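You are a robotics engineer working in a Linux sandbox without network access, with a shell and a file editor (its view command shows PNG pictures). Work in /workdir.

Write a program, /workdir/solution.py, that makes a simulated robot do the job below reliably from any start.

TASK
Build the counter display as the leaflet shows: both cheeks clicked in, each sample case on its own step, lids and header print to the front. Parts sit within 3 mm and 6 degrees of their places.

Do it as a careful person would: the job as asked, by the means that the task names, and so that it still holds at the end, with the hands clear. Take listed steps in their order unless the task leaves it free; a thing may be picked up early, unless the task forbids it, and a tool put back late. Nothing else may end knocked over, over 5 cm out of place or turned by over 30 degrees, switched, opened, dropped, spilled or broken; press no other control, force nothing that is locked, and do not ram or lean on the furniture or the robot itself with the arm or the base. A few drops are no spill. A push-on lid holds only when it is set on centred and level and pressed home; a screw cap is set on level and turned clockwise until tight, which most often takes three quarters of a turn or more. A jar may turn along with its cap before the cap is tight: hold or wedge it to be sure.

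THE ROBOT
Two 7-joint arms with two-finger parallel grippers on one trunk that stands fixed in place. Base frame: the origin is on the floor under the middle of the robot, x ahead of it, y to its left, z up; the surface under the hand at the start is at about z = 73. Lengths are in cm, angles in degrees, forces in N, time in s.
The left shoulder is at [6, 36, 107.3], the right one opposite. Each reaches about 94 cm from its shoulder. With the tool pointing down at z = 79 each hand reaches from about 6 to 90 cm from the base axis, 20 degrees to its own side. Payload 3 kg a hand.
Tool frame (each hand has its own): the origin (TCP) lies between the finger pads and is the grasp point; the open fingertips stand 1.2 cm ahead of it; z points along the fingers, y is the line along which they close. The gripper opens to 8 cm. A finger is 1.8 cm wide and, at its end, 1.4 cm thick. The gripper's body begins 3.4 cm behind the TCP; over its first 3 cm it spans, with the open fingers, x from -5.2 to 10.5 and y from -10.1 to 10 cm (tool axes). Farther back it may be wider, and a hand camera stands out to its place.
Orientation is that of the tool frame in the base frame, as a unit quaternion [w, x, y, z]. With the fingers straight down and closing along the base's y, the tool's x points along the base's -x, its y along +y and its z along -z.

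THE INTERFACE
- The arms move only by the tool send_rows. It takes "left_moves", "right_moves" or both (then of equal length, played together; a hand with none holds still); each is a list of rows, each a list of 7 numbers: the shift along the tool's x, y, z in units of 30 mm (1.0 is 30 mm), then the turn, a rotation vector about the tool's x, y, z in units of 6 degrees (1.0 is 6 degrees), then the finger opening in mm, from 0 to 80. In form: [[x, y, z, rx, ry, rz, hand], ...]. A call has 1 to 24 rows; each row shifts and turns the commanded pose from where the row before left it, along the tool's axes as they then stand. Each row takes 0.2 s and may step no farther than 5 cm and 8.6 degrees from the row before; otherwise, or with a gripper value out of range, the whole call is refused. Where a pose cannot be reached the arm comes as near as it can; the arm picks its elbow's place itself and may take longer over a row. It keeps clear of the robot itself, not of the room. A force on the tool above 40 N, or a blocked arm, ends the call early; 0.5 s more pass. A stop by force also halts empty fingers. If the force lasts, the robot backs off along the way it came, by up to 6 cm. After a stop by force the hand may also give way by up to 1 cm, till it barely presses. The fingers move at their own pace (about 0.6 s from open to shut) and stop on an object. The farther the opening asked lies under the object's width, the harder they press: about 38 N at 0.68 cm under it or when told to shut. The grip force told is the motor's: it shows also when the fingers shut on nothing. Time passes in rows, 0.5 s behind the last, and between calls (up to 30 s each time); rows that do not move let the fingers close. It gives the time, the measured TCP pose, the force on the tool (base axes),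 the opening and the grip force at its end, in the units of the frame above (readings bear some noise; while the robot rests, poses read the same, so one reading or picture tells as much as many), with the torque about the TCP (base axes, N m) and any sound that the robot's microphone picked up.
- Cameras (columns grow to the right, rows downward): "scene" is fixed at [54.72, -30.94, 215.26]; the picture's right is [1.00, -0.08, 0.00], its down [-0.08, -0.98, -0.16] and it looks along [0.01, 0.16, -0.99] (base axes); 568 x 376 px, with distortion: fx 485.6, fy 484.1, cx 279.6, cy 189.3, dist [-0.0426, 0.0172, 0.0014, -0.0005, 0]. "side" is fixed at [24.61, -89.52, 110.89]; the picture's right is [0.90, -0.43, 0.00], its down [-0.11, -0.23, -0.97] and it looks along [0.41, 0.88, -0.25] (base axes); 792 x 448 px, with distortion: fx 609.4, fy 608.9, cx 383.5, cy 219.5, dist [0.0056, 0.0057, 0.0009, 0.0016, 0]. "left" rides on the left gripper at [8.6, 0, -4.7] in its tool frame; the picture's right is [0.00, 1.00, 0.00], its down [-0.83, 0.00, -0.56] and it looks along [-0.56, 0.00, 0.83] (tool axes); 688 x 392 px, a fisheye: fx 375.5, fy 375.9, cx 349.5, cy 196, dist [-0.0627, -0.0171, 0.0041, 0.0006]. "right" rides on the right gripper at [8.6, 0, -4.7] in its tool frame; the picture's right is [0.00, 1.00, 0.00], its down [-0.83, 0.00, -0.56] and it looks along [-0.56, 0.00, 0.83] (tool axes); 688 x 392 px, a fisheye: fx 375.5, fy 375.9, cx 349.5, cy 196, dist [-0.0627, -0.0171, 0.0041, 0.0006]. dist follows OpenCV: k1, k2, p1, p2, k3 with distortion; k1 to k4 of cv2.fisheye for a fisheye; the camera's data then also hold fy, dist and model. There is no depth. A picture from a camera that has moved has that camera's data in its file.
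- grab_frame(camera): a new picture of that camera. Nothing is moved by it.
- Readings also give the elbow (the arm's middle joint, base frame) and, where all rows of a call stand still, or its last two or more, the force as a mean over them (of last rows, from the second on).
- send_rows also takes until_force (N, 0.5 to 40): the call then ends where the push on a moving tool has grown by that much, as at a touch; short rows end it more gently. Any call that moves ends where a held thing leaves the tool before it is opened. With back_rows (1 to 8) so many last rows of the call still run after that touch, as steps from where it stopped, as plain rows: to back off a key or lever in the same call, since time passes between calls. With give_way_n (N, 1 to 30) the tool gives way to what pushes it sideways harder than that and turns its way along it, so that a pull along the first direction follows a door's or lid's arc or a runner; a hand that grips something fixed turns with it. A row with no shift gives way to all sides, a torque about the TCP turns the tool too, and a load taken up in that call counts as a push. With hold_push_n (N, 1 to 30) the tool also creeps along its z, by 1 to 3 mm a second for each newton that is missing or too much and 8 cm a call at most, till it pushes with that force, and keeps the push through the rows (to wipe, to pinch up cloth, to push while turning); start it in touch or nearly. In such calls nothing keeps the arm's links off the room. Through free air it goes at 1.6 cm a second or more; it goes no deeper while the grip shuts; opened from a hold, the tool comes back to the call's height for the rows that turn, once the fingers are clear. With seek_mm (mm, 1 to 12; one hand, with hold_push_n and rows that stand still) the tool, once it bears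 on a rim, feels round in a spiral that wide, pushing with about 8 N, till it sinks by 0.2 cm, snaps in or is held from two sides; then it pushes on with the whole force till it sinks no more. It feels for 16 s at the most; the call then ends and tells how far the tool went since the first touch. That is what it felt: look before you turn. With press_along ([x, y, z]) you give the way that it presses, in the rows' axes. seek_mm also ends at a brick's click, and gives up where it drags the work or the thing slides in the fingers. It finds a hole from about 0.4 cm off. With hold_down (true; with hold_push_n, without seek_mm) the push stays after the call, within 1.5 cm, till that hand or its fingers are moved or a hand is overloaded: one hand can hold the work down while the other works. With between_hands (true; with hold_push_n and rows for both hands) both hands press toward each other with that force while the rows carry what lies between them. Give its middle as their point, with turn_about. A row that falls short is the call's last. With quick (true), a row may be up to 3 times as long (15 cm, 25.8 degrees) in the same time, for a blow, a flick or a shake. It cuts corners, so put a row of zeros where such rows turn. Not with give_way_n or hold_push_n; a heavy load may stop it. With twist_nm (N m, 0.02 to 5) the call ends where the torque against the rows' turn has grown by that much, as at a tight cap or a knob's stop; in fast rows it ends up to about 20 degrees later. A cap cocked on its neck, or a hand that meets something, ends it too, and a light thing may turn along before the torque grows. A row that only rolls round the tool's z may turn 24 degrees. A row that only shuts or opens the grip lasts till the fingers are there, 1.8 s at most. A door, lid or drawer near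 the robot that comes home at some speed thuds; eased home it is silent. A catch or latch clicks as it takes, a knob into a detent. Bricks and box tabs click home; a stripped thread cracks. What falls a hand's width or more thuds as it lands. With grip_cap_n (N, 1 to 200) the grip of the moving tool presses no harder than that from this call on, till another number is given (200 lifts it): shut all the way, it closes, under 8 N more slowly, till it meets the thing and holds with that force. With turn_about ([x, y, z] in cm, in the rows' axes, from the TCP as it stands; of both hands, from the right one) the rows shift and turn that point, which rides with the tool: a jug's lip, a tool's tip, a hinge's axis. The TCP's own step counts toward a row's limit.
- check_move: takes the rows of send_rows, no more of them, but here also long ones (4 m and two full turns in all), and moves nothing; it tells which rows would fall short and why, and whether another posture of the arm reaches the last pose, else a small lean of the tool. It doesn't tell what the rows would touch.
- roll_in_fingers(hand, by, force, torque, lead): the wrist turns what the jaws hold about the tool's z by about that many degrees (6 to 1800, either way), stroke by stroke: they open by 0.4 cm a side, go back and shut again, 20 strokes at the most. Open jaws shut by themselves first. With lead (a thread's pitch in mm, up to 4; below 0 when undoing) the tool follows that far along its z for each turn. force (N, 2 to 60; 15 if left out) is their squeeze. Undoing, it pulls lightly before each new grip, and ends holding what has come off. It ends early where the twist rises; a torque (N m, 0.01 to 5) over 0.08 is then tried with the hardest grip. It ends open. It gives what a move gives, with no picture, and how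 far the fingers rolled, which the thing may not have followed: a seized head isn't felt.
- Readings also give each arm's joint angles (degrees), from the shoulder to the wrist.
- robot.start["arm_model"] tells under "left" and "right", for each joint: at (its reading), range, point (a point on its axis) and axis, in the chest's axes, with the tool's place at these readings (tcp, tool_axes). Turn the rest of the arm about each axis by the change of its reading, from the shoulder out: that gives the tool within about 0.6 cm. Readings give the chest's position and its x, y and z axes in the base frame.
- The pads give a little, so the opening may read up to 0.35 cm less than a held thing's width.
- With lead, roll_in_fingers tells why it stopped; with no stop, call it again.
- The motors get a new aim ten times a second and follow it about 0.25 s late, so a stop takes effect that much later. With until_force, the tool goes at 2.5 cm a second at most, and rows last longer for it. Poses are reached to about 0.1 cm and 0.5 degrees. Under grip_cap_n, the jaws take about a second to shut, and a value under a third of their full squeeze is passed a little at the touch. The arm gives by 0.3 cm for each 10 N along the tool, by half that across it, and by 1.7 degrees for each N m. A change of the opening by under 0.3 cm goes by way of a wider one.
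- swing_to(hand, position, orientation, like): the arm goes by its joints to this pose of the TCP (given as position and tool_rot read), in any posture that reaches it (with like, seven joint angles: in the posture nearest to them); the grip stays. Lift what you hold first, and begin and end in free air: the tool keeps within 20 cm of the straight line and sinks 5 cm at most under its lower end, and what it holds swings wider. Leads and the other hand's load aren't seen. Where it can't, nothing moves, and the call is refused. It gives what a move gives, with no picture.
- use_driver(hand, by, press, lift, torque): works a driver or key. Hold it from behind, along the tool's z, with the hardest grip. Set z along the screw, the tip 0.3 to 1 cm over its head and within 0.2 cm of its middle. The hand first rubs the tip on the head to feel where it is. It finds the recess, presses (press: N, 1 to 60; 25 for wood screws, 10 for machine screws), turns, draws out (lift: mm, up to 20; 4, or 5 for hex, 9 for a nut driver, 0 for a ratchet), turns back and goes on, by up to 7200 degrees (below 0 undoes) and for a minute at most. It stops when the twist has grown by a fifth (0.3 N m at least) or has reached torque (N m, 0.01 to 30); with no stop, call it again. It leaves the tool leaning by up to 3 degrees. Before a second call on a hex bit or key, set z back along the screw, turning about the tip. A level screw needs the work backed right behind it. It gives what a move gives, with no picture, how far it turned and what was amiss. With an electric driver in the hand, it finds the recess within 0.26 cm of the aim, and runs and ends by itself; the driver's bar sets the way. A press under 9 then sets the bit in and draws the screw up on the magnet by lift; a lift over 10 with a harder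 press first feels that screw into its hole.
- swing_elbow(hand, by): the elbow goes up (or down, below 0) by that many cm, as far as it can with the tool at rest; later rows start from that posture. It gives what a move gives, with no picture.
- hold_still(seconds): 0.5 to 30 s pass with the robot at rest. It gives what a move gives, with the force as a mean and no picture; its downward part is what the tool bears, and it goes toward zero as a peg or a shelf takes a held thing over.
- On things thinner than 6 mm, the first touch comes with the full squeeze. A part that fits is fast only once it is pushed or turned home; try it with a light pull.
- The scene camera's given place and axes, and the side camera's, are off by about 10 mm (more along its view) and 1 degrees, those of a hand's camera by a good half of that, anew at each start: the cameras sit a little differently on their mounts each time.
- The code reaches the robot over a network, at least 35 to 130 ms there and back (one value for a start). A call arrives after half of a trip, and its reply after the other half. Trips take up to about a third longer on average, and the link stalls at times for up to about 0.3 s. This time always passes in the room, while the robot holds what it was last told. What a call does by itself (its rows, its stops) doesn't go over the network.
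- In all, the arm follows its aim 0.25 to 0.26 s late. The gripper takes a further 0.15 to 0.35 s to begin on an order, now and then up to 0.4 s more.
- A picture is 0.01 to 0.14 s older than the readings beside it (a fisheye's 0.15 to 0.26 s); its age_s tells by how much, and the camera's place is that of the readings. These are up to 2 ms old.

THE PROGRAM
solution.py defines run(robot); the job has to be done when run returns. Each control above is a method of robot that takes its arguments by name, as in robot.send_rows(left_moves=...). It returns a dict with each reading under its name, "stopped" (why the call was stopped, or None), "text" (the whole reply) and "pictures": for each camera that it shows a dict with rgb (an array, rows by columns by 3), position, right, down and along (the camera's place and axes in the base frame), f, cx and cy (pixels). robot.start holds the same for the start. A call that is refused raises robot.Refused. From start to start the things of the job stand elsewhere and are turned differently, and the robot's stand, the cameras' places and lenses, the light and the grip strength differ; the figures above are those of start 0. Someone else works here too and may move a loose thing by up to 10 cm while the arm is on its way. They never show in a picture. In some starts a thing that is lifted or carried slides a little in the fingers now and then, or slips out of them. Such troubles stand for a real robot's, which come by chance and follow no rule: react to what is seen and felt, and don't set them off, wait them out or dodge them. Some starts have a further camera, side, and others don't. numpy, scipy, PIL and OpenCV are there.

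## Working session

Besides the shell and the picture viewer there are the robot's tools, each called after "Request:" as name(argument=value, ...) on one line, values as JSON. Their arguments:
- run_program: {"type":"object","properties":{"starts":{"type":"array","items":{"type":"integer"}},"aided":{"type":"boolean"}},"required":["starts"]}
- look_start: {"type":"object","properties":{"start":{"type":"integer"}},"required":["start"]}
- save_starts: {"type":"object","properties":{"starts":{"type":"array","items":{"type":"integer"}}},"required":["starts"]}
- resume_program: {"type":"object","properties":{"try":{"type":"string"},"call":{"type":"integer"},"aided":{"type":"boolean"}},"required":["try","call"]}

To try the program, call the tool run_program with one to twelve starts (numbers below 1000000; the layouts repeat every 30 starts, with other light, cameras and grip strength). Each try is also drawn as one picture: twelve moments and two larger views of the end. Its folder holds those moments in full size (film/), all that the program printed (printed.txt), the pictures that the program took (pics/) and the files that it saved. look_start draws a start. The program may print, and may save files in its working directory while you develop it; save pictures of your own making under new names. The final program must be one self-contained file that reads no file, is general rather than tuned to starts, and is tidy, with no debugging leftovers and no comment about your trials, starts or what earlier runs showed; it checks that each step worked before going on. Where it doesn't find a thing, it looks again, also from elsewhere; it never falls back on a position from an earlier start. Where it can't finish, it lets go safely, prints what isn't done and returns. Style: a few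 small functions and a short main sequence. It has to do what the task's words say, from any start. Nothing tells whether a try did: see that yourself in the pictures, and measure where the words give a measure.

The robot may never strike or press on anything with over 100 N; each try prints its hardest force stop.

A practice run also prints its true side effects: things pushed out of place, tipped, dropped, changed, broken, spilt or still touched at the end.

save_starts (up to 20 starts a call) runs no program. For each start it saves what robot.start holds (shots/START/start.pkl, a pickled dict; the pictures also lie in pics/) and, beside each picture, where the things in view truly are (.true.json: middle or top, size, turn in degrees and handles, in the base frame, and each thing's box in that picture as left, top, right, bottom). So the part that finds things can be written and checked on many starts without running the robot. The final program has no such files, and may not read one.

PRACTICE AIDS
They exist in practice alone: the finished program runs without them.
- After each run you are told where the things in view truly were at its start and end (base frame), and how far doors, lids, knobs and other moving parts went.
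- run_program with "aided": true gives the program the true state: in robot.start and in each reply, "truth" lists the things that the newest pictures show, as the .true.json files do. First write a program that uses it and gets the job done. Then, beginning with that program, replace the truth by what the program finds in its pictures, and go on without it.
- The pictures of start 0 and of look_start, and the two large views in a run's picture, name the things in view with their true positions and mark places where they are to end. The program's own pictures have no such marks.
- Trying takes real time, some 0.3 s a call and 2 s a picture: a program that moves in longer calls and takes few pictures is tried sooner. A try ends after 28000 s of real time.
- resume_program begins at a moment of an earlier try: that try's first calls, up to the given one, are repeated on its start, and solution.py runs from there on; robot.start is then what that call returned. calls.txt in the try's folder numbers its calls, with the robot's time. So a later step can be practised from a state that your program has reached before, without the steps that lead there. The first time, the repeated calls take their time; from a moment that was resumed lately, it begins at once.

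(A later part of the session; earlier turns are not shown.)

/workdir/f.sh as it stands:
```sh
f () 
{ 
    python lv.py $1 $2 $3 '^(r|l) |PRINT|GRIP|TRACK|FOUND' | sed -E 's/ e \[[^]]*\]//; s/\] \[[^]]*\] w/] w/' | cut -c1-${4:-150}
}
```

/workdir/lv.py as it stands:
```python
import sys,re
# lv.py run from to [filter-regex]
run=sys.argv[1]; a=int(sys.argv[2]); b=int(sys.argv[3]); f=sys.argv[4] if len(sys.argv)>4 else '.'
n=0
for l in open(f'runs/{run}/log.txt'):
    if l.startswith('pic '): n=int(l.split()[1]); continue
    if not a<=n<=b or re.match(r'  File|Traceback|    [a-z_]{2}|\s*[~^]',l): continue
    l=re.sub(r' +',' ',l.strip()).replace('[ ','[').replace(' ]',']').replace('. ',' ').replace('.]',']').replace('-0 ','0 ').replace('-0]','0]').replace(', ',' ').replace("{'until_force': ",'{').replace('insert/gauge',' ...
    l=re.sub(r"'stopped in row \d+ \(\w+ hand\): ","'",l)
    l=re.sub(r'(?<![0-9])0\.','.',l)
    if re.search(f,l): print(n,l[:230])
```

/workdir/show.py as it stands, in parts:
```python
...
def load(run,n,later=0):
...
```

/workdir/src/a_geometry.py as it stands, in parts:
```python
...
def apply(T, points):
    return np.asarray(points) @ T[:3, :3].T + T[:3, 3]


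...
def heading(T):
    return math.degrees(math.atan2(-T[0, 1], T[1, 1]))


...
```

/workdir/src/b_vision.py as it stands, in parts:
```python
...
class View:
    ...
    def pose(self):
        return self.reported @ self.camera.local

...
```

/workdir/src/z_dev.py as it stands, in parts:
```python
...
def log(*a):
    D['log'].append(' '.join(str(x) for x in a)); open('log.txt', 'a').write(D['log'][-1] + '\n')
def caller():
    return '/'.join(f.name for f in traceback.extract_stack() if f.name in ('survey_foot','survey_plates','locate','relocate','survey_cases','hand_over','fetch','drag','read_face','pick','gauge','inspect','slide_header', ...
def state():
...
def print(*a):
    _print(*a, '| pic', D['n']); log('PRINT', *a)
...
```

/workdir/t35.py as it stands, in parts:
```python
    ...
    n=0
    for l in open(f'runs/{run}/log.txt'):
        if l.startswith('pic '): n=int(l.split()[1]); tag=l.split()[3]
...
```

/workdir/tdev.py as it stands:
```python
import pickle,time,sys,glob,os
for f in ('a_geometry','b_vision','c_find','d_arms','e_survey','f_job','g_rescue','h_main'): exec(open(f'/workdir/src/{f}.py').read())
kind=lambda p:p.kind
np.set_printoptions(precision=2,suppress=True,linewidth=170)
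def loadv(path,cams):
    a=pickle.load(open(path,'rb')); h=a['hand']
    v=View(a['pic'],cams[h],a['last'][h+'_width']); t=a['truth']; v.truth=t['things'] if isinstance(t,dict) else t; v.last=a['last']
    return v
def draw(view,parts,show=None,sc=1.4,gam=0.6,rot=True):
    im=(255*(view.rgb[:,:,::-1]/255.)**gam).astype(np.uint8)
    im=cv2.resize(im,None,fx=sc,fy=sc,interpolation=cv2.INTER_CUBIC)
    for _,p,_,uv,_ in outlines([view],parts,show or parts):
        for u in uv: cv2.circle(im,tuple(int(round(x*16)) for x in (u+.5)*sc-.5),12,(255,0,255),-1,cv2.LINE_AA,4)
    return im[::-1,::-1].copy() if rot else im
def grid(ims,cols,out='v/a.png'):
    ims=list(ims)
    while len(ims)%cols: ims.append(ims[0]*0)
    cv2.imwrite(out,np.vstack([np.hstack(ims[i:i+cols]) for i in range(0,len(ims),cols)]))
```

Request:
run_program(starts=[25,4], aided=true)

```text
start 25: the program ran to its end; ended at 6317 s after 2778 calls; force stops 1, the hardest at 40 N; side effects: sample blue on the floor; picture: runs/021_start25/film.png
truly, at the start (base frame, cm): display lip middle [48.3, 28.0, 76.1], turned -90.0 degrees; display lip middle [52.9, 28.0, 76.1], turned -90.0 degrees; display lip middle [57.5, 28.0, 76.1], turned -90.0 degrees; display lip middle [62.1, 28.0, 76.1], turned -90.0 degrees; display lip middle [66.7, 28.0, 76.1], turned -90.0 degrees; black sample case middle [60.5, -27.5, 78.2], turned -88.0 degrees; red sample case middle [72.7, -27.8, 78.2], turned -92.0 degrees; yellow sample case middle [54.4, -27.2, 78.2], turned -88.0 degrees; green sample case middle [66.6, -27.4, 78.2], turned -92.0 degrees; blue sample case middle [48.3, -27.9, 78.2], turned -88.0 degrees; header card middle [72.1, 28.0, 81.8], turned -90.0 degrees; left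 cheek middle [61.8, 14.8, 82.0], turned -90.0 degrees; right cheek middle [61.8, -13.8, 82.0], turned -90.0 degrees; stepped display foot middle [62.8, 0.5, 79.1], turned -90.0 degrees; display kit board middle [60.8, 0.5, 74.8], turned -90.0 degrees
truly, at the end (base frame, cm): display lip middle [69.3, 0.5, 85.9], turned -88.0 degrees; display lip middle [61.4, 0.2, 81.9], turned -88.0 degrees; display lip middle [64.5, 24.6, 75.5], turned -123.0 degrees; display lip middle [57.4, 0.2, 79.9], turned -89.0 degrees; display lip middle [69.5, 25.0, 74.3], turned -89.0 degrees; black sample case middle [56.5, -26.2, 76.8], turned -81.0 degrees; red sample case middle [59.4, -0.1, 82.0], turned -88.0 degrees; yellow sample case middle [49.6, -28.2, 75.4], turned -81.0 degrees; green sample case middle [65.7, -23.5, 75.4], turned -81.0 degrees; blue sample case middle [14.1, -26.1, 1.2], turned -175.0 degrees; header card middle [73.3, 0.7, 91.6], turned -88.0 degrees; left cheek middle [63.2, 7.1, 82.6], turned -88.0 degrees; right cheek middle [63.6, -6.5, 82.6], turned -88.0 degrees; reject base with a missing corner middle [32.0, 71.0, 86.1], turned 98.0 degrees
ellow case to its place | pic 352
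no hand can take the yellow case to its place | pic 360
no hand can take the yellow case to its place | pic 368
no hand can take the yellow case to its place | pic 376
GAVE UP the yellow case could not be put in | pic 376
the green case slipped out of the right hand | pic 378
the green case was not found | pic 385
the yellow case was not found | pic 390
the green case was not found | pic 395
the yellow case was not found | pic 402
the green case was not found | pic 407
the yellow case was not found | pic 412
the green case was not found | pic 419
the yellow case was not found | pic 424
the green case was not found | pic 429
the yellow case was not found | pic 436
the green case was not found | pic 441
the yellow case was not found | pic 446
the green case was not found | pic 453
the yellow case was not found | pic 458
the green case was not found | pic 463
the yellow case was not found | pic 470
the green case was not found | pic 475
the yellow case was not found | pic 480
the green case was not found | pic 487
the yellow case was not found | pic 492
the green case was not found | pic 497
the yellow case was not found | pic 504
the green case was not found | pic 509
the yellow case was not found | pic 514
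GAVE UP the green case could not be put in | pic 514
the blue case is no longer where it was | pic 515
the blue case is no longer where it was | pic 516
no hand can take the blue case to its place | pic 517
the green case was not found | pic 524
the yellow case was not found | pic 529
the green case was not found | pic 534
the yellow case was not found | pic 541
the green case was not found | pic 546
the yellow case was not found | pic 551
the green case was not found | pic 558
the yellow case was not found | pic 563
the green case was not found | pic 568
the yellow case was not found | pic 575
the green case was not found | pic 580
the yellow case was not found | pic 585
the green case was not found | pic 592
the yellow case was not found | pic 597
the green case was not found | pic 602
the yellow case was not found | pic 609
the green case was not found | pic 614
the yellow case was not found | pic 619
the green case was not found | pic 626
the yellow case was not found | pic 631
the blue case was not found | pic 636
the green case was not found | pic 643
the blue case was not found | pic 648
the yellow case was not found | pic 653
GAVE UP the blue case could not be put in | pic 653
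t 6312.6 pics 659 cpu 2767 | pic 659

start 4: the program ran to its end; ended at 1736 s after 900 calls; force stops 1, the hardest at 40 N; side effects: none; picture: runs/021_start4/film.png
truly, at the start (base frame, cm): display lip middle [43.3, 28.0, 76.1], turned -90.0 degrees; display lip middle [47.9, 28.0, 76.1], turned -90.0 degrees; display lip middle [52.5, 28.0, 76.1], turned -90.0 degrees; display lip middle [57.1, 28.0, 76.1], turned -90.0 degrees; display lip middle [61.7, 28.0, 76.1], turned -90.0 degrees; black sample case middle [55.5, -27.5, 78.2], turned -88.0 degrees; red sample case middle [67.7, -27.8, 78.2], turned -92.0 degrees; yellow sample case middle [49.4, -27.2, 78.2], turned -88.0 degrees; green sample case middle [61.6, -27.4, 78.2], turned -92.0 degrees; blue sample case middle [43.3, -27.9, 78.2], turned -88.0 degrees; header card middle [67.1, 28.0, 81.8], turned -90.0 degrees; left cheek middle [56.8, 14.8, 82.0], turned -90.0 degrees; right cheek middle [56.8, -13.8, 82.0], turned -90.0 degrees; stepped display foot middle [57.8, 0.5, 79.1], turned -90.0 degrees; display kit board middle [55.8, 0.5, 74.8], turned -90.0 degrees; leaflet middle [87.0, 8.8, 86.3], turned -90.0 degrees
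truly, at the end (base frame, cm): display lip middle [48.3, 16.4, 74.3], turned -62.0 degrees; display lip middle [49.1, 16.3, 74.6], turned -94.0 degrees; display lip middle [56.5, 0.6, 81.9], turned -91.0 degrees; display lip middle [52.5, 0.6, 79.9], turned -91.0 degrees; display lip middle [64.0, 30.6, 75.5], turned -71.0 degrees; black sample case middle [50.6, 0.7, 80.0], turned -90.0 degrees; red sample case middle [54.6, 0.5, 82.0], turned -90.0 degrees; yellow sample case middle [58.5, 0.5, 84.0], turned -90.0 degrees; green sample case middle [62.5, 0.5, 86.0], turned -90.0 degrees; blue sample case middle [66.6, 0.4, 88.0], turned -90.0 degrees; header card middle [68.5, 0.4, 91.6], turned -91.0 degrees; left cheek middle [58.6, 7.3, 82.6], turned -91.0 degrees; right cheek middle [58.4, -6.3, 82.6], turned -91.0 degrees; reject base with a missing corner middle [27.0, 71.0, 86.1], turned 98.0 degrees
 fingers cannot get at it | pic 51
the white lip lies where the fingers cannot get at it | pic 58
the white lip lies where the fingers cannot get at it | pic 65
the white lip lies where the fingers cannot get at it | pic 72
the white lip lies where the fingers cannot get at it | pic 79
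the white lip lies where the fingers cannot get at it | pic 86
the white lip lies where the fingers cannot get at it | pic 93
the white lip lies where the fingers cannot get at it | pic 100
GAVE UP the white lip could not be put in | pic 100
the white lip slipped out of the left hand | pic 113
no hand can take the white lip to its place | pic 120
no hand can take the white lip to its place | pic 121
the left hand was stopped: stopped in row 1 (left hand): the arm was blocked (forearm on something outside); the commanded pose is now the measured one | pic 121
the left hand was stopped: stopped in row 2 (left hand): the arm was blocked (forearm on something outside); the commanded pose is now the measured one | pic 121
the left hand was stopped: stopped in row 2 (left hand): the arm was blocked (forearm on something outside); the commanded pose is now the measured one | pic 121
the left hand was stopped: stopped in row 3 (left hand): the arm was blocked (hand on something outside); the commanded pose is now the measured one | pic 121
the left hand was stopped: stopped in row 3 (left hand): the arm was blocked (forearm on something outside); the commanded pose is now the measured one | pic 121
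the left hand was stopped: stopped in row 3 (left hand): the force on the tool passed its limit at 40 N (the readings are from after the stop); the commanded pose is now the measured one | pic 121
GAVE UP the white lip could not be put in | pic 121
no hand can take the white lip to its place | pic 121
the left hand does not reach far enough | pic 121
the left hand does not reach far enough | pic 121
the left hand does not reach far enough | pic 121
the left hand does not reach far enough | pic 121
the left hand does not reach far enough | pic 121
the left hand does not reach far enough | pic 121
the left hand does not reach far enough | pic 121
the left hand does not reach far enough | pic 121
GAVE UP the white lip could not be put in | pic 121
the yellow case slipped out of the right hand | pic 133
the green case slipped out of the right hand | pic 147
the blue case slipped out of the right hand | pic 161
the header is no longer where it was | pic 174
t 1731.8 pics 180 cpu 546 | pic 180
```

```bash
cd /workdir && cat > ep.py <<'EOF'
# episodes after each slip-out: true and believed poses, messages
from show import *
import re,itertools
def rel(F,t): return np.r_[apply(inv(F),t['centre']),t['yaw'],t['tilt']].round(1).tolist()
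for run in sorted(sum((glob.glob('runs/'+g) for g in sys.argv[1:]),[])):
    run=run[5:]; print('==',run); n=0; msgs=[]; F=load(run,17)[1][0].pose
    def flush():
        for k,g in itertools.groupby(msgs[:14],key=lambda m:m[1]):
            g=list(g); print('     ',g[0][0],k[:110],'x%d'%len(g) if len(g)>1 else '')
        msgs.clear()
    name=None; need=0
    for l in open(f'runs/{run}/log.txt'):
        if l.startswith('pic '):
            n=int(l.split()[1]); tag=l.split()[3]
            if tag.split('/')[0] in('fetch','hand_over') and (not msgs or msgs[-1][1]!=tag): msgs.append((n,tag))
        if l.startswith('PRINT'):
            m=re.match(r'PRINT the (.*) slipped out',l)
            if m: flush(); name=m[1]; need=1; print(n,name,'slipped')
            elif not l.startswith('PRINT t '): msgs.append((n,l[6:].strip()))
        if l.startswith('FOUND') and need:
            need=0; T=[t for k in range(n-4,n+1) for t in load(run,k)[0].truth]
            key=name.split()[0]+' sample' if 'case' in name else 'lip' if 'lip' in name else name
            S={tuple(rel(F,t)) for t in T if key in t['name'] or ('sample' in key and 'sample' in t['name'] and t['tilt']>3)}
            if key=='lip': S={s for s in S if s[4]>1 or 2<abs(s[1])<26}
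            print('   true',*S,'|',l[6:].strip().replace("'",''))
            if os.path.exists(f'runs/{run}/p{n+1:03d}.pkl'):
                for p in load(run,n+1)[1]:
                    if p.name==name and p.base is None and (key!='lip' or p.pose[2,2]<.999 or apply(inv(F),p.pose[:3,3])[1]<26):
                        print('   seen',apply(inv(F)@p.pose,(0,0,p.shape.middle[2])).round(1).tolist(),round(heading(p.pose)),round(math.degrees(math.acos(min(1,p.pose[2,2])))))
    flush()
EOF
python ep.py '021*'
```

```text
== 021_start25
30 white lip slipped
   true (6.7, 24.3, 0.3, -90.0, 95.0) | [(header, 0.81), (white lip, 0.85)]
      37 the white lip lies where the fingers cannot get at it x8
      86 GAVE UP the white lip could not be put in 
92 white lip slipped
   true (6.7, 24.3, 0.3, -90.0, 93.0) (1.7, 24.0, 1.3, -125.0, 90.0) | [(white lip, 0.49)]
   seen [6.8, 24.4, 0.5] 0 82
      99 the white lip was not found 
      105 the fingers missed the white lip x2
      125 the white lip lies where the fingers cannot get at it 
133 white lip slipped
   true (-12.4, 29.9, 1.3, -84.0, 90.0) (6.3, 24.3, 0.2, -90.0, 92.0) (1.3, 24.0, 1.3, -124.0, 90.0) | [(white lip, 0.85), (white lip, 0.95)]
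   seen [13.6, 30.1, 1.9] 0 13
   seen [-12.3, 29.9, 1.4] 6 94
      140 no hand can take the white lip to its place 
      147 the white lip lies where the fingers cannot get at it 
      154 no hand can take the white lip to its place x2
      168 the white lip was not found 
      173 the white lip lies where the fingers cannot get at it x2
      180 GAVE UP the white lip could not be put in 
      181 hand_over 
190 black case slipped
   true (-5.4, -26.3, 4.2, -81.0, 24.0) | [(black case, 0.6)]
   seen [-25.7, -7.8, 4.0] -1 0
      197 the black case was not found x2
      208 the face of the black case cannot be seen x7
      229 no hand can take the black case to its place 
      237 the face of the black case cannot be seen x4
278 red case slipped
   true (8.4, -27.6, 1.2, -92.0, 90.0) (-5.4, -26.3, 4.2, -81.0, 24.0) | [(green case, 0.91), (red case, 0.85)]
   seen [8.2, -35.4, 1.8] -3 90
      286 fetch 
      287 the fingers missed the red case 
      295 fetch 
      295 the fingers missed the red case 
      303 fetch 
      305 hand_over 
      312 no hand can take the yellow case to its place x8
378 green case slipped
   true (-48.7, -26.6, -73.0, -175.0, 90.0) (-13.3, -28.8, 1.2, -81.0, 90.0) (2.9, -24.1, 1.2, -81.0, 90.0) (-6.3, -26.8, 2.6, -81.0, 69.0) | [(green case, 0.21), (black case, 0.89), (blue case, 0.33), (yellow case, 0.41)]
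   seen [2.0, -27.5, 4.0] 12 0
      385 the green case was not found 
      390 the yellow case was not found 
      395 the green case was not found 
      402 the yellow case was not found 
      407 the green case was not found 
      412 the yellow case was not found 
      419 the green case was not found 
      424 the yellow case was not found 
      429 the green case was not found 
      436 the yellow case was not found 
      441 the green case was not found 
      446 the yellow case was not found 
      453 the green case was not found 
      458 the yellow case was not found 
== 021_start4
      12 the left cheek was not found 
44 white lip slipped
   true (4.4, 30.6, 1.3, -70.0, 90.0) | [(header, 0.86), (white lip, 0.95)]
      51 the white lip lies where the fingers cannot get at it x8
      100 GAVE UP the white lip could not be put in 
113 white lip slipped
   true (4.4, 30.6, 1.3, -70.0, 90.0) (-14.8, 28.0, 1.9, -90.0, 5.0) (-12.8, 25.8, 0.9, -90.0, 66.0) | [(white lip, 0.82)]
   seen [4.3, 30.5, 1.5] 21 86
      120 no hand can take the white lip to its place x2
      121 the left hand was stopped: stopped in row 1 (left hand): the arm was blocked (forearm on something outside); t 
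      121 the left hand was stopped: stopped in row 2 (left hand): the arm was blocked (forearm on something outside); t x2
      121 the left hand was stopped: stopped in row 3 (left hand): the arm was blocked (hand on something outside); the  
      121 the left hand was stopped: stopped in row 3 (left hand): the arm was blocked (forearm on something outside); t 
      121 the left hand was stopped: stopped in row 3 (left hand): the force on the tool passed its limit at 40 N (the r 
      121 GAVE UP the white lip could not be put in 
      121 no hand can take the white lip to its place 
      121 the left hand does not reach far enough x4
133 yellow case slipped
   true (-8.2, -29.0, 4.0, -91.0, 0.0) | [(blue case, 0.84), (green case, 0.87), (yellow case, 0.8)]
   seen [-8.3, -29.1, 4.0] 1 0
147 green case slipped
   true (5.8, -26.5, 4.0, -93.0, 0.0) | [(green case, 0.82)]
   seen [5.7, -26.6, 4.0] -3 0
161 blue case slipped
   true (-15.8, -29.9, 4.0, -83.0, 0.0) | [(blue case, 0.86)]
   seen [-15.9, -30.0, 4.0] 6 0
      174 the header is no longer where it was 
```

```bash
cd /workdir && g(){ python lv.py $1 $2 $3 "$4" | sed -E 's/ e \[[^]]*\]//; s/\] \[[^]]*\] w/] w/; s/ t [0-9.]+//' | cut -c1-${5:-130}; }; declare -f g >> f.sh; g 021_start25 105 105 '^(r|l) fetch|PRINT'; echo; g 021_start25 285 308 '^(r|l) (fetch|hand_over)|PRINT|TRACK (fetch|hand)|contrast|GRIP|fit fetch'; echo; g 021_start4 120 121 '^(r|l) |PRINT|WANT' | head -22
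```

```text
105 PRINT the fingers missed the white lip

285 r fetch/drag 14 [71.49 -26.61 83.04] F [-.1 -.3 -.5] w 4.94
285 r fetch/drag 1 [71.44 -26.67 80.12] F [.3 .1 -.1] w 4.94
285 r fetch/drag 9 {3} [71.52 -26.76 77.94] F [-.1 .1 .1] w 4.94 ['touch']
285 r fetch/drag 17 {'hold_push_n': 6} [71.14 -34.81 77.92] F [.0 -.4 5.8] w 4.94
285 r fetch/drag 1 [70.98 -34.82 80.56] F [-.2 -.7 .4] w 4.94
285 r fetch 16 [71.14 -34.26 91.85] F [1.1 -.8 -1.0] w 7.95
286 fit fetch red case [286] moved [-.05 -.06 -.1 .46 -.26 .29] err [.13 .19 .55 .44 90] sup [.83]
286 fit fetch red case [286] moved [.02 0 .04 .48 .22 -.15] err [.18 .06 .67 .47 90] sup [.83]
286 TRACK fetch red case moved [-.05 -.06 -.1 .46 -.26 .29] err [.13 .19 .55 .44 90] sup .83
286 r fetch 2 [71.37 -33.24 88.2] F [.1 -1.2 .7] w 7.95
287 fit fetch red case [287] moved [.03 .01 -.11 .79 -.04 .04] err [.08 .15 .53 -.36 90] sup [.8]
287 contrast red case 1.0828122649037384
287 fit fetch red case [287] moved [.03 .04 .06 -.02 .09 .06] err [.07 .15 .52 .46 90] sup [.78]
287 contrast red case 1.030770109524655
287 fit fetch red case [287] moved [-.04 .06 .03 .79 -.1 .18] err [.1 .19 .5 1.24 90] sup [.8]
287 r fetch 2 [71.85 -37.54 82.32] F [-.8 1.1 1.2] w 7.95
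287 r fetch 1 [71.78 -37.5 82.27] F [-.1 .0 -.3] w 7.95
287 r fetch 1 [71.86 -37.48 82] F [.8 .6 .2] w 7.95
287 r fetch 1 [71.78 -37.44 81.8] F [.1 -.1 -.3] w 7.95
287 r fetch 21 {10} [71.82 -37.89 78.91] F [-.4 .1 1.0] w 7.95
287 r fetch 10 {10} [70.41 -37.95 78.76] F [-.3 .4 .2] w 7.95
287 r fetch 7 {10} [69.56 -38.01 78.51] F [.8 -.1 .6] w 7.95
287 r fetch 9 {10} [69.37 -38.12 78.01] F [.5 .1 2.2] w 7.98 ['touch']
287 r fetch 4 [69.32 -38.11 78.04] F [-.2 .1 3.4] w .0
287 PRINT the fingers missed the red case
294 r fetch 5 [71.05 -33.34 87.37] F [-.2 .5 .2] w 7.96
295 fit fetch red case [295] moved [-.05 .01 -.06 .45 -.08 .38] err [.15 .01 0 .23 90] sup [.88]
295 contrast red case 1.3362332240938608
295 fit fetch red case [295] moved [-.04 .05 -.08 .43 -.42 -.22] err [.21 .01 .01 .25 90] sup [.85]
295 contrast red case .8021275912905197
295 fit fetch red case [295] moved [.03 -.02 0 -.22 .17 -.18] err [.14 .03 -.01 .46 90] sup [.7]
295 r fetch 3 [71.52 -38.74 81.33] F [-.6 -.7 1.0] w 7.96
295 r fetch 1 [71.37 -38.68 81.32] F [-.5 .4 .9] w 7.96
295 r fetch 1 [71.44 -38.64 81.1] F [-.1 .1 .5] w 7.96
295 r fetch 1 [71.4 -38.59 80.73] F [-.3 -.2 .2] w 7.96
295 r fetch 20 {10} [71.54 -38.6 77.72] F [-.3 -.5 -.6] w 7.96
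295 r fetch 10 {10} [70.05 -38.63 77.72] F [-.1 .3 .0] w 7.96
295 r fetch 6 {10} [69.33 -38.56 77.91] F [.8 -.7 8.9] w 7.96
295 r fetch 11 {10} [69.29 -38.57 77.93] F [.1 -.6 2.4] w 7.96 ['touch']
295 r fetch 4 [69.26 -38.62 77.93] F [-1.6 -.7 3.1] w .0
295 PRINT the fingers missed the red case
302 r fetch/drag 14 [71.39 -34.7 82.41] F [-.4 .1 .9] w 4.98
302 r fetch/drag 1 [71.45 -34.81 79.13] F [-.9 -.2 -.4] w 4.98
302 r fetch/drag 9 {3} [71.43 -34.76 77.94] F [.0 .8 -.4] w 4.98 ['touch']
302 r fetch/drag 5 {'hold_push_n': 6} [73.49 -34.69 77.93] F [-3.1 1.3 6.4] w 4.94
302 r fetch/drag 1 [73.48 -34.64 80.64] F [.5 .3 -.2] w 4.94
302 r fetch 15 [73.59 -34.29 91.21] F [-.2 -.3 .4] w 7.95
303 fit fetch red case [303] moved [0 .1 .16 -.19 .13 .06] err [.28 .01 -.03 .01 90] sup [.86]
303 fit fetch red case [303] moved [-.04 .08 .08 .45 -.36 .35] err [-.03 .14 -.1 .64 90] sup [.85]
303 TRACK fetch red case moved [-.04 .28 .48 .45 -.36 .35] err [-.03 .14 -.1 .64 90] sup .85
303 r fetch 2 [73.05 -32.72 87.43] F [.8 -1.1 .7] w 7.95
304 fit fetch red case [304] moved [-.04 -.04 0 .12 -.36 .31] err [.04 .09 -.03 .52 90] sup [.88]
304 contrast red case 1.2639682987608916
304 fit fetch red case [304] moved [-.05 .04 .05 -.03 -.12 -.32] err [-.08 .09 -.04 .67 90] sup [.86]
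304 contrast red case .9318886794265774
304 fit fetch red case [304] moved [.03 -.02 .01 .03 .05 -.23] err [-.04 .12 -.07 .67 90] sup [.86]
304 r fetch 3 [72.32 -37.98 82.93] F [-.8 -.4 -.5] w 7.95
304 r fetch 1 [72.32 -38.07 81.3] F [-.3 .7 -.9] w 7.95
304 r fetch 1 [72.32 -38.14 81.22] F [.3 .1 -.3] w 7.95
304 r fetch 1 [72.2 -38.1 80.8] F [.1 .3 .3] w 7.95
304 r fetch 1 [72.35 -38.08 80.72] F [.0 .1 -.5] w 7.95
304 r fetch 21 {10} [72.16 -37.99 77.57] F [.4 .6 .6] w 7.95
304 r fetch 11 {10} [73.59 -37.97 77.56] F [-7.4 -.7 -.5] w 8.03
304 r fetch 7 {10} [74.36 -38.02 77.74] F [-.4 .1 4.7] w 8.03 ['touch']
304 r fetch 12 {10} [74.34 -38.06 77.77] F [.0 .0 2.3] w 8.03 ['touch']
304 r fetch 4 [74.24 -38.02 77.83] F [-1.0 .1 1.7] w 7.91
304 GRIP red case left [0 2.5 5.84] tips 4.50 lean 10 cpu .2
304 l hand_over 1 [44.86 42.01 109.84] F [-.6 .8 -.9] w 8.0
304 r hand_over 3 [74.18 -38 79.62] F [.3 .0 -.9] w 7.91
304 r hand_over 2 [74.18 -37.95 87.03] F [.4 -.2 -.3] w 7.91
304 r hand_over 12 [56.04 .02 103.36] F [-.4 .5 -.4] w 7.91
305 l hand_over 23 [45.7 18.67 105.2] F [-.6 -.2 .3] w 4.32
306 TRACK hand_over red case moved [-.01 .23 .01 .88 3.12 .83] err [-.02 .23 -.2 -.09 67] sup .76
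306 l hand_over 7 [48.08 5.31 104.26] F [-.4 1.0 -.1] w 4.32
307 TRACK hand_over red case moved [.01 -.03 -.02 -.35 -.25 -.03] err [0 .23 -.22 -.43 67] sup .73
307 l hand_over 1 [48.21 5.48 104.24] F [.2 -.9 .3] w 4.32
308 l hand_over 11 {4} [53.24 6.2 102.26] F [-.6 1.2 .7] w 4.32
308 l hand_over 4 [53.25 6.19 102.28] F [-.8 .0 .2] w 2.46
308 r hand_over 4 [56.08 -.03 103.29] F [-.2 .1 -.7] w 8.02
308 r hand_over 6 [57.45 -.17 106.84] F [-.2 -.2 .6] w 8.02
308 r hand_over 4 [58.91 -12.13 107.9] F [-.7 .5 .6] w 8.02
308 r hand_over 16 [45.13 -41.98 110.2] F [.3 .0 .2] w 8.02

120 l fetch 26 [45.2 22.3 80.06] F [-.3 -.6 -.1] w 5.2
120 l fetch 1 [45.26 22.18 80.06] F [-.5 -.5 .1] w 5.2
120 l fetch 1 [45.18 22.19 79.86] F [-.4 -.5 1.0] w 5.2
120 l fetch 1 [45.23 22.29 79.51] F [.1 .2 -.4] w 5.2
120 l fetch 27 {3} [45.27 22.24 75.43] F [.7 -.4 1.2] w 5.17 ['touch']
120 l fetch 4 [45.05 22.09 75.44] F [-4.6 -3.1 .0] w .97
120 WANT white lip [-10.98 25.28 .26 95.89 -.19 -152.24]
120 PRINT no hand can take the white lip to its place
120 r look_again 12 [52.36 4.11 103.11] F [-.1 -.1 .1] w 7.94
121 WANT white lip [-10.98 25.28 .26 95.89 -.19 -152.24]
121 PRINT no hand can take the white lip to its place
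121 r 12 [45.09 -42.06 110.03] F [.0 .0 -.5] w 7.94
121 l 6 [45.33 22.14 97.88] F [.1 .0 .3] w .53
121 l 25 [44.99 29.1 98] F [-.8 .5 -.5] w .53 ['the left forearm leant on something up to 20 N' 'the arm was blocked (forearm on s
121 PRINT the left hand was stopped: stopped in row 1 (left hand): the arm was blocked (forearm on something outside); the command
121 l 3 [44.96 29.29 97.82] F [-.3 .2 -.7] w .53 ['the left forearm leant on something up to 42 N' 'hardest press of base trunk or
121 PRINT the left hand was stopped: stopped in row 2 (left hand): the arm was blocked (forearm on something outside); the command
121 l 2 [45.05 29.44 96.97] F [1.0 .0 -.1] w .53 ['the left forearm leant on something up to 19 N' 'hardest press of base trunk or
121 PRINT the left hand was stopped: stopped in row 2 (left hand): the arm was blocked (forearm on something outside); the command
121 l 1 [45.1 29.27 96.68] F [-.6 .7 .0] w .53 ['hardest press of base trunk or arm so far: 41 N']
121 l 3 [45.04 29.5 92.82] F [-.2 4.3 -.2] w .53 ['the left forearm leant on something up to 41 N' 'hardest press of base trunk or
121 PRINT the left hand was stopped: stopped in row 3 (left hand): the arm was blocked (hand on something outside); the commanded 
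```

```bash
cd /workdir && python show.py 021_start25 4 0.6 287 303 305 306 307 308 182 184 193 194 195 196
```

```text
(no output)
```

View /workdir/v/a.png

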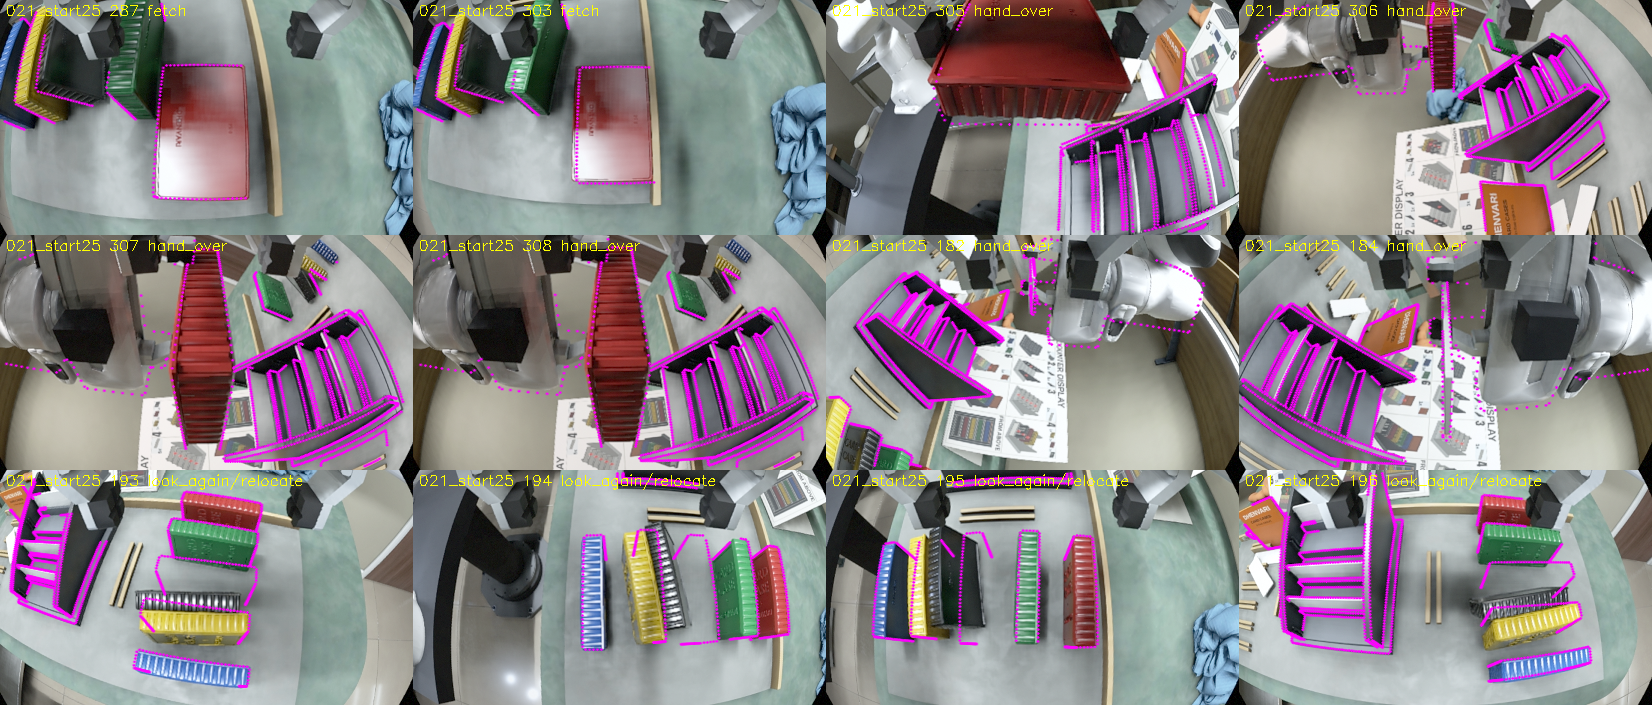

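```bash
cd /workdir && python - <<'EOF'
from show import *
import re
for n in (119,120,121,122,123):
    v,P,A=load('021_start4',n); a=pickle.load(open(f'runs/021_start4/p{n:03d}.pkl','rb'))['last']
    print(n,v.tag,a['left_joint angles'],a['left_elbow'],a['left_position'],round(heading(A['left'].pose)))
print({k:[j['range'] for j in v['joints']] if isinstance(v,dict) and 'joints' in v else None for k,v in pickle.load(open(glob.glob('shots/*/start.pkl')[0],'rb'))['arm_model'].items()})
# joint 7 against heading in ordinary runs
rows=[]
for run in ('020_start29','020_start23','020_start7','013_start11','013_start18'):
    for f in sorted(glob.glob(f'runs/{run}/p[0-9]*.pkl')):
        a=pickle.load(open(f,'rb')); h=a['hand']; T=a['state'][1][h][0]
        rows.append((h,heading(T),*T[:3,3],*a['last'][h+'_joint angles'],a['last'][h+'_elbow'][2]))
for h in ('left','right'):
    R=np.array([r[1:] for r in rows if r[0]==h]); R=R[np.argsort(R[:,0])]
    print(h); print(np.r_[R[:2],R[len(R)//2:len(R)//2+1],R[-4:]].round(0).astype(int)); print('min elbow z',R[:,-1].min(), 'j',R[:,4:11].min(0),R[:,4:11].max(0))
EOF
grep -n "leant" runs/0*/log.txt | grep -v 021_start4 | cut -c1-120 | head -5
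```

```text
119 look_again/relocate [38.4, -2.2, -15.3, 131.1, 3.8, 60.5, 21.1] [12.13, 33.65, 139.2] [49.17, 16.51, 99.57] 0
120 look_again/relocate [32.4, 0.9, -23.3, 135.1, 15.2, 43.3, -91.5] [14.51, 34.3, 138.88] [55.66, 25.99, 96.56] -90
121 look_again [40.1, 24.1, -13.3, 148.3, 34.5, 9.9, 83.1] [22.59, 24.42, 132.77] [45.02, 22.02, 75.46] 89
122 read_face [76.2, -75.8, -57.3, 136.8, -56.2, 100.3, 40.4] [5.48, 66.29, 119.26] [45.05, 41.97, 110.1] 0
123 pick [76.2, -75.8, -57.3, 136.8, -56.2, 100.3, 40.4] [5.48, 66.29, 119.26] [45.05, 41.97, 110.1] 0
{'left': None, 'right': None}
left
[[ -92   83   16   92  -24   73   52   60   18   63 -102  112]
 [ -92   73   21   92   11   33    2   95   -2   52  -78  129]
 [ -89   77   28   92   15   39  -11   85    8   57  -87  127]
 [  36   46   -8   99   59   12   -9  115  -10   53   92  137]
 [  36   46   -8  100   48   12    3  115  -13   53   94  137]
 [  36   46   -8   99   71   13  -22  115   -6   52   89  136]
 [  36   46   -8   99   92   17  -45  115    2   52   84  136]]
min elbow z 111.1 j [ -30.9  -53.4 -132.3   40.6  -61.8   -9.9 -130.2] [163.7  75.6  59.6 171.2 117.   92.5 115.9]
right
[[-94  70 -36  85  44  46 -49 104  43  51  69 126]
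 [-93  64 -30  85  44  31 -38 119  30  40  80 131]
 [ 41  56 -10 107  42  -8 -15 137  12  24 -24 140]
 [110  62 -29 101  27   6 -15 122 -23  51 -84 138]
 [110  62 -28 101  37   6 -25 122 -22  51 -84 138]
 [110  46 -29 101  30 -20 -12 150 -31  54 -73 140]
 [110  46 -29 101  50 -24 -32 149 -39  58 -66 139]]
min elbow z 111.45 j [ -52.1  -45.   -69.8   42.9  -50.8  -19.7 -139.3] [ 87.4  68.   73.6 170.2 119.3  81.   99.7]
```

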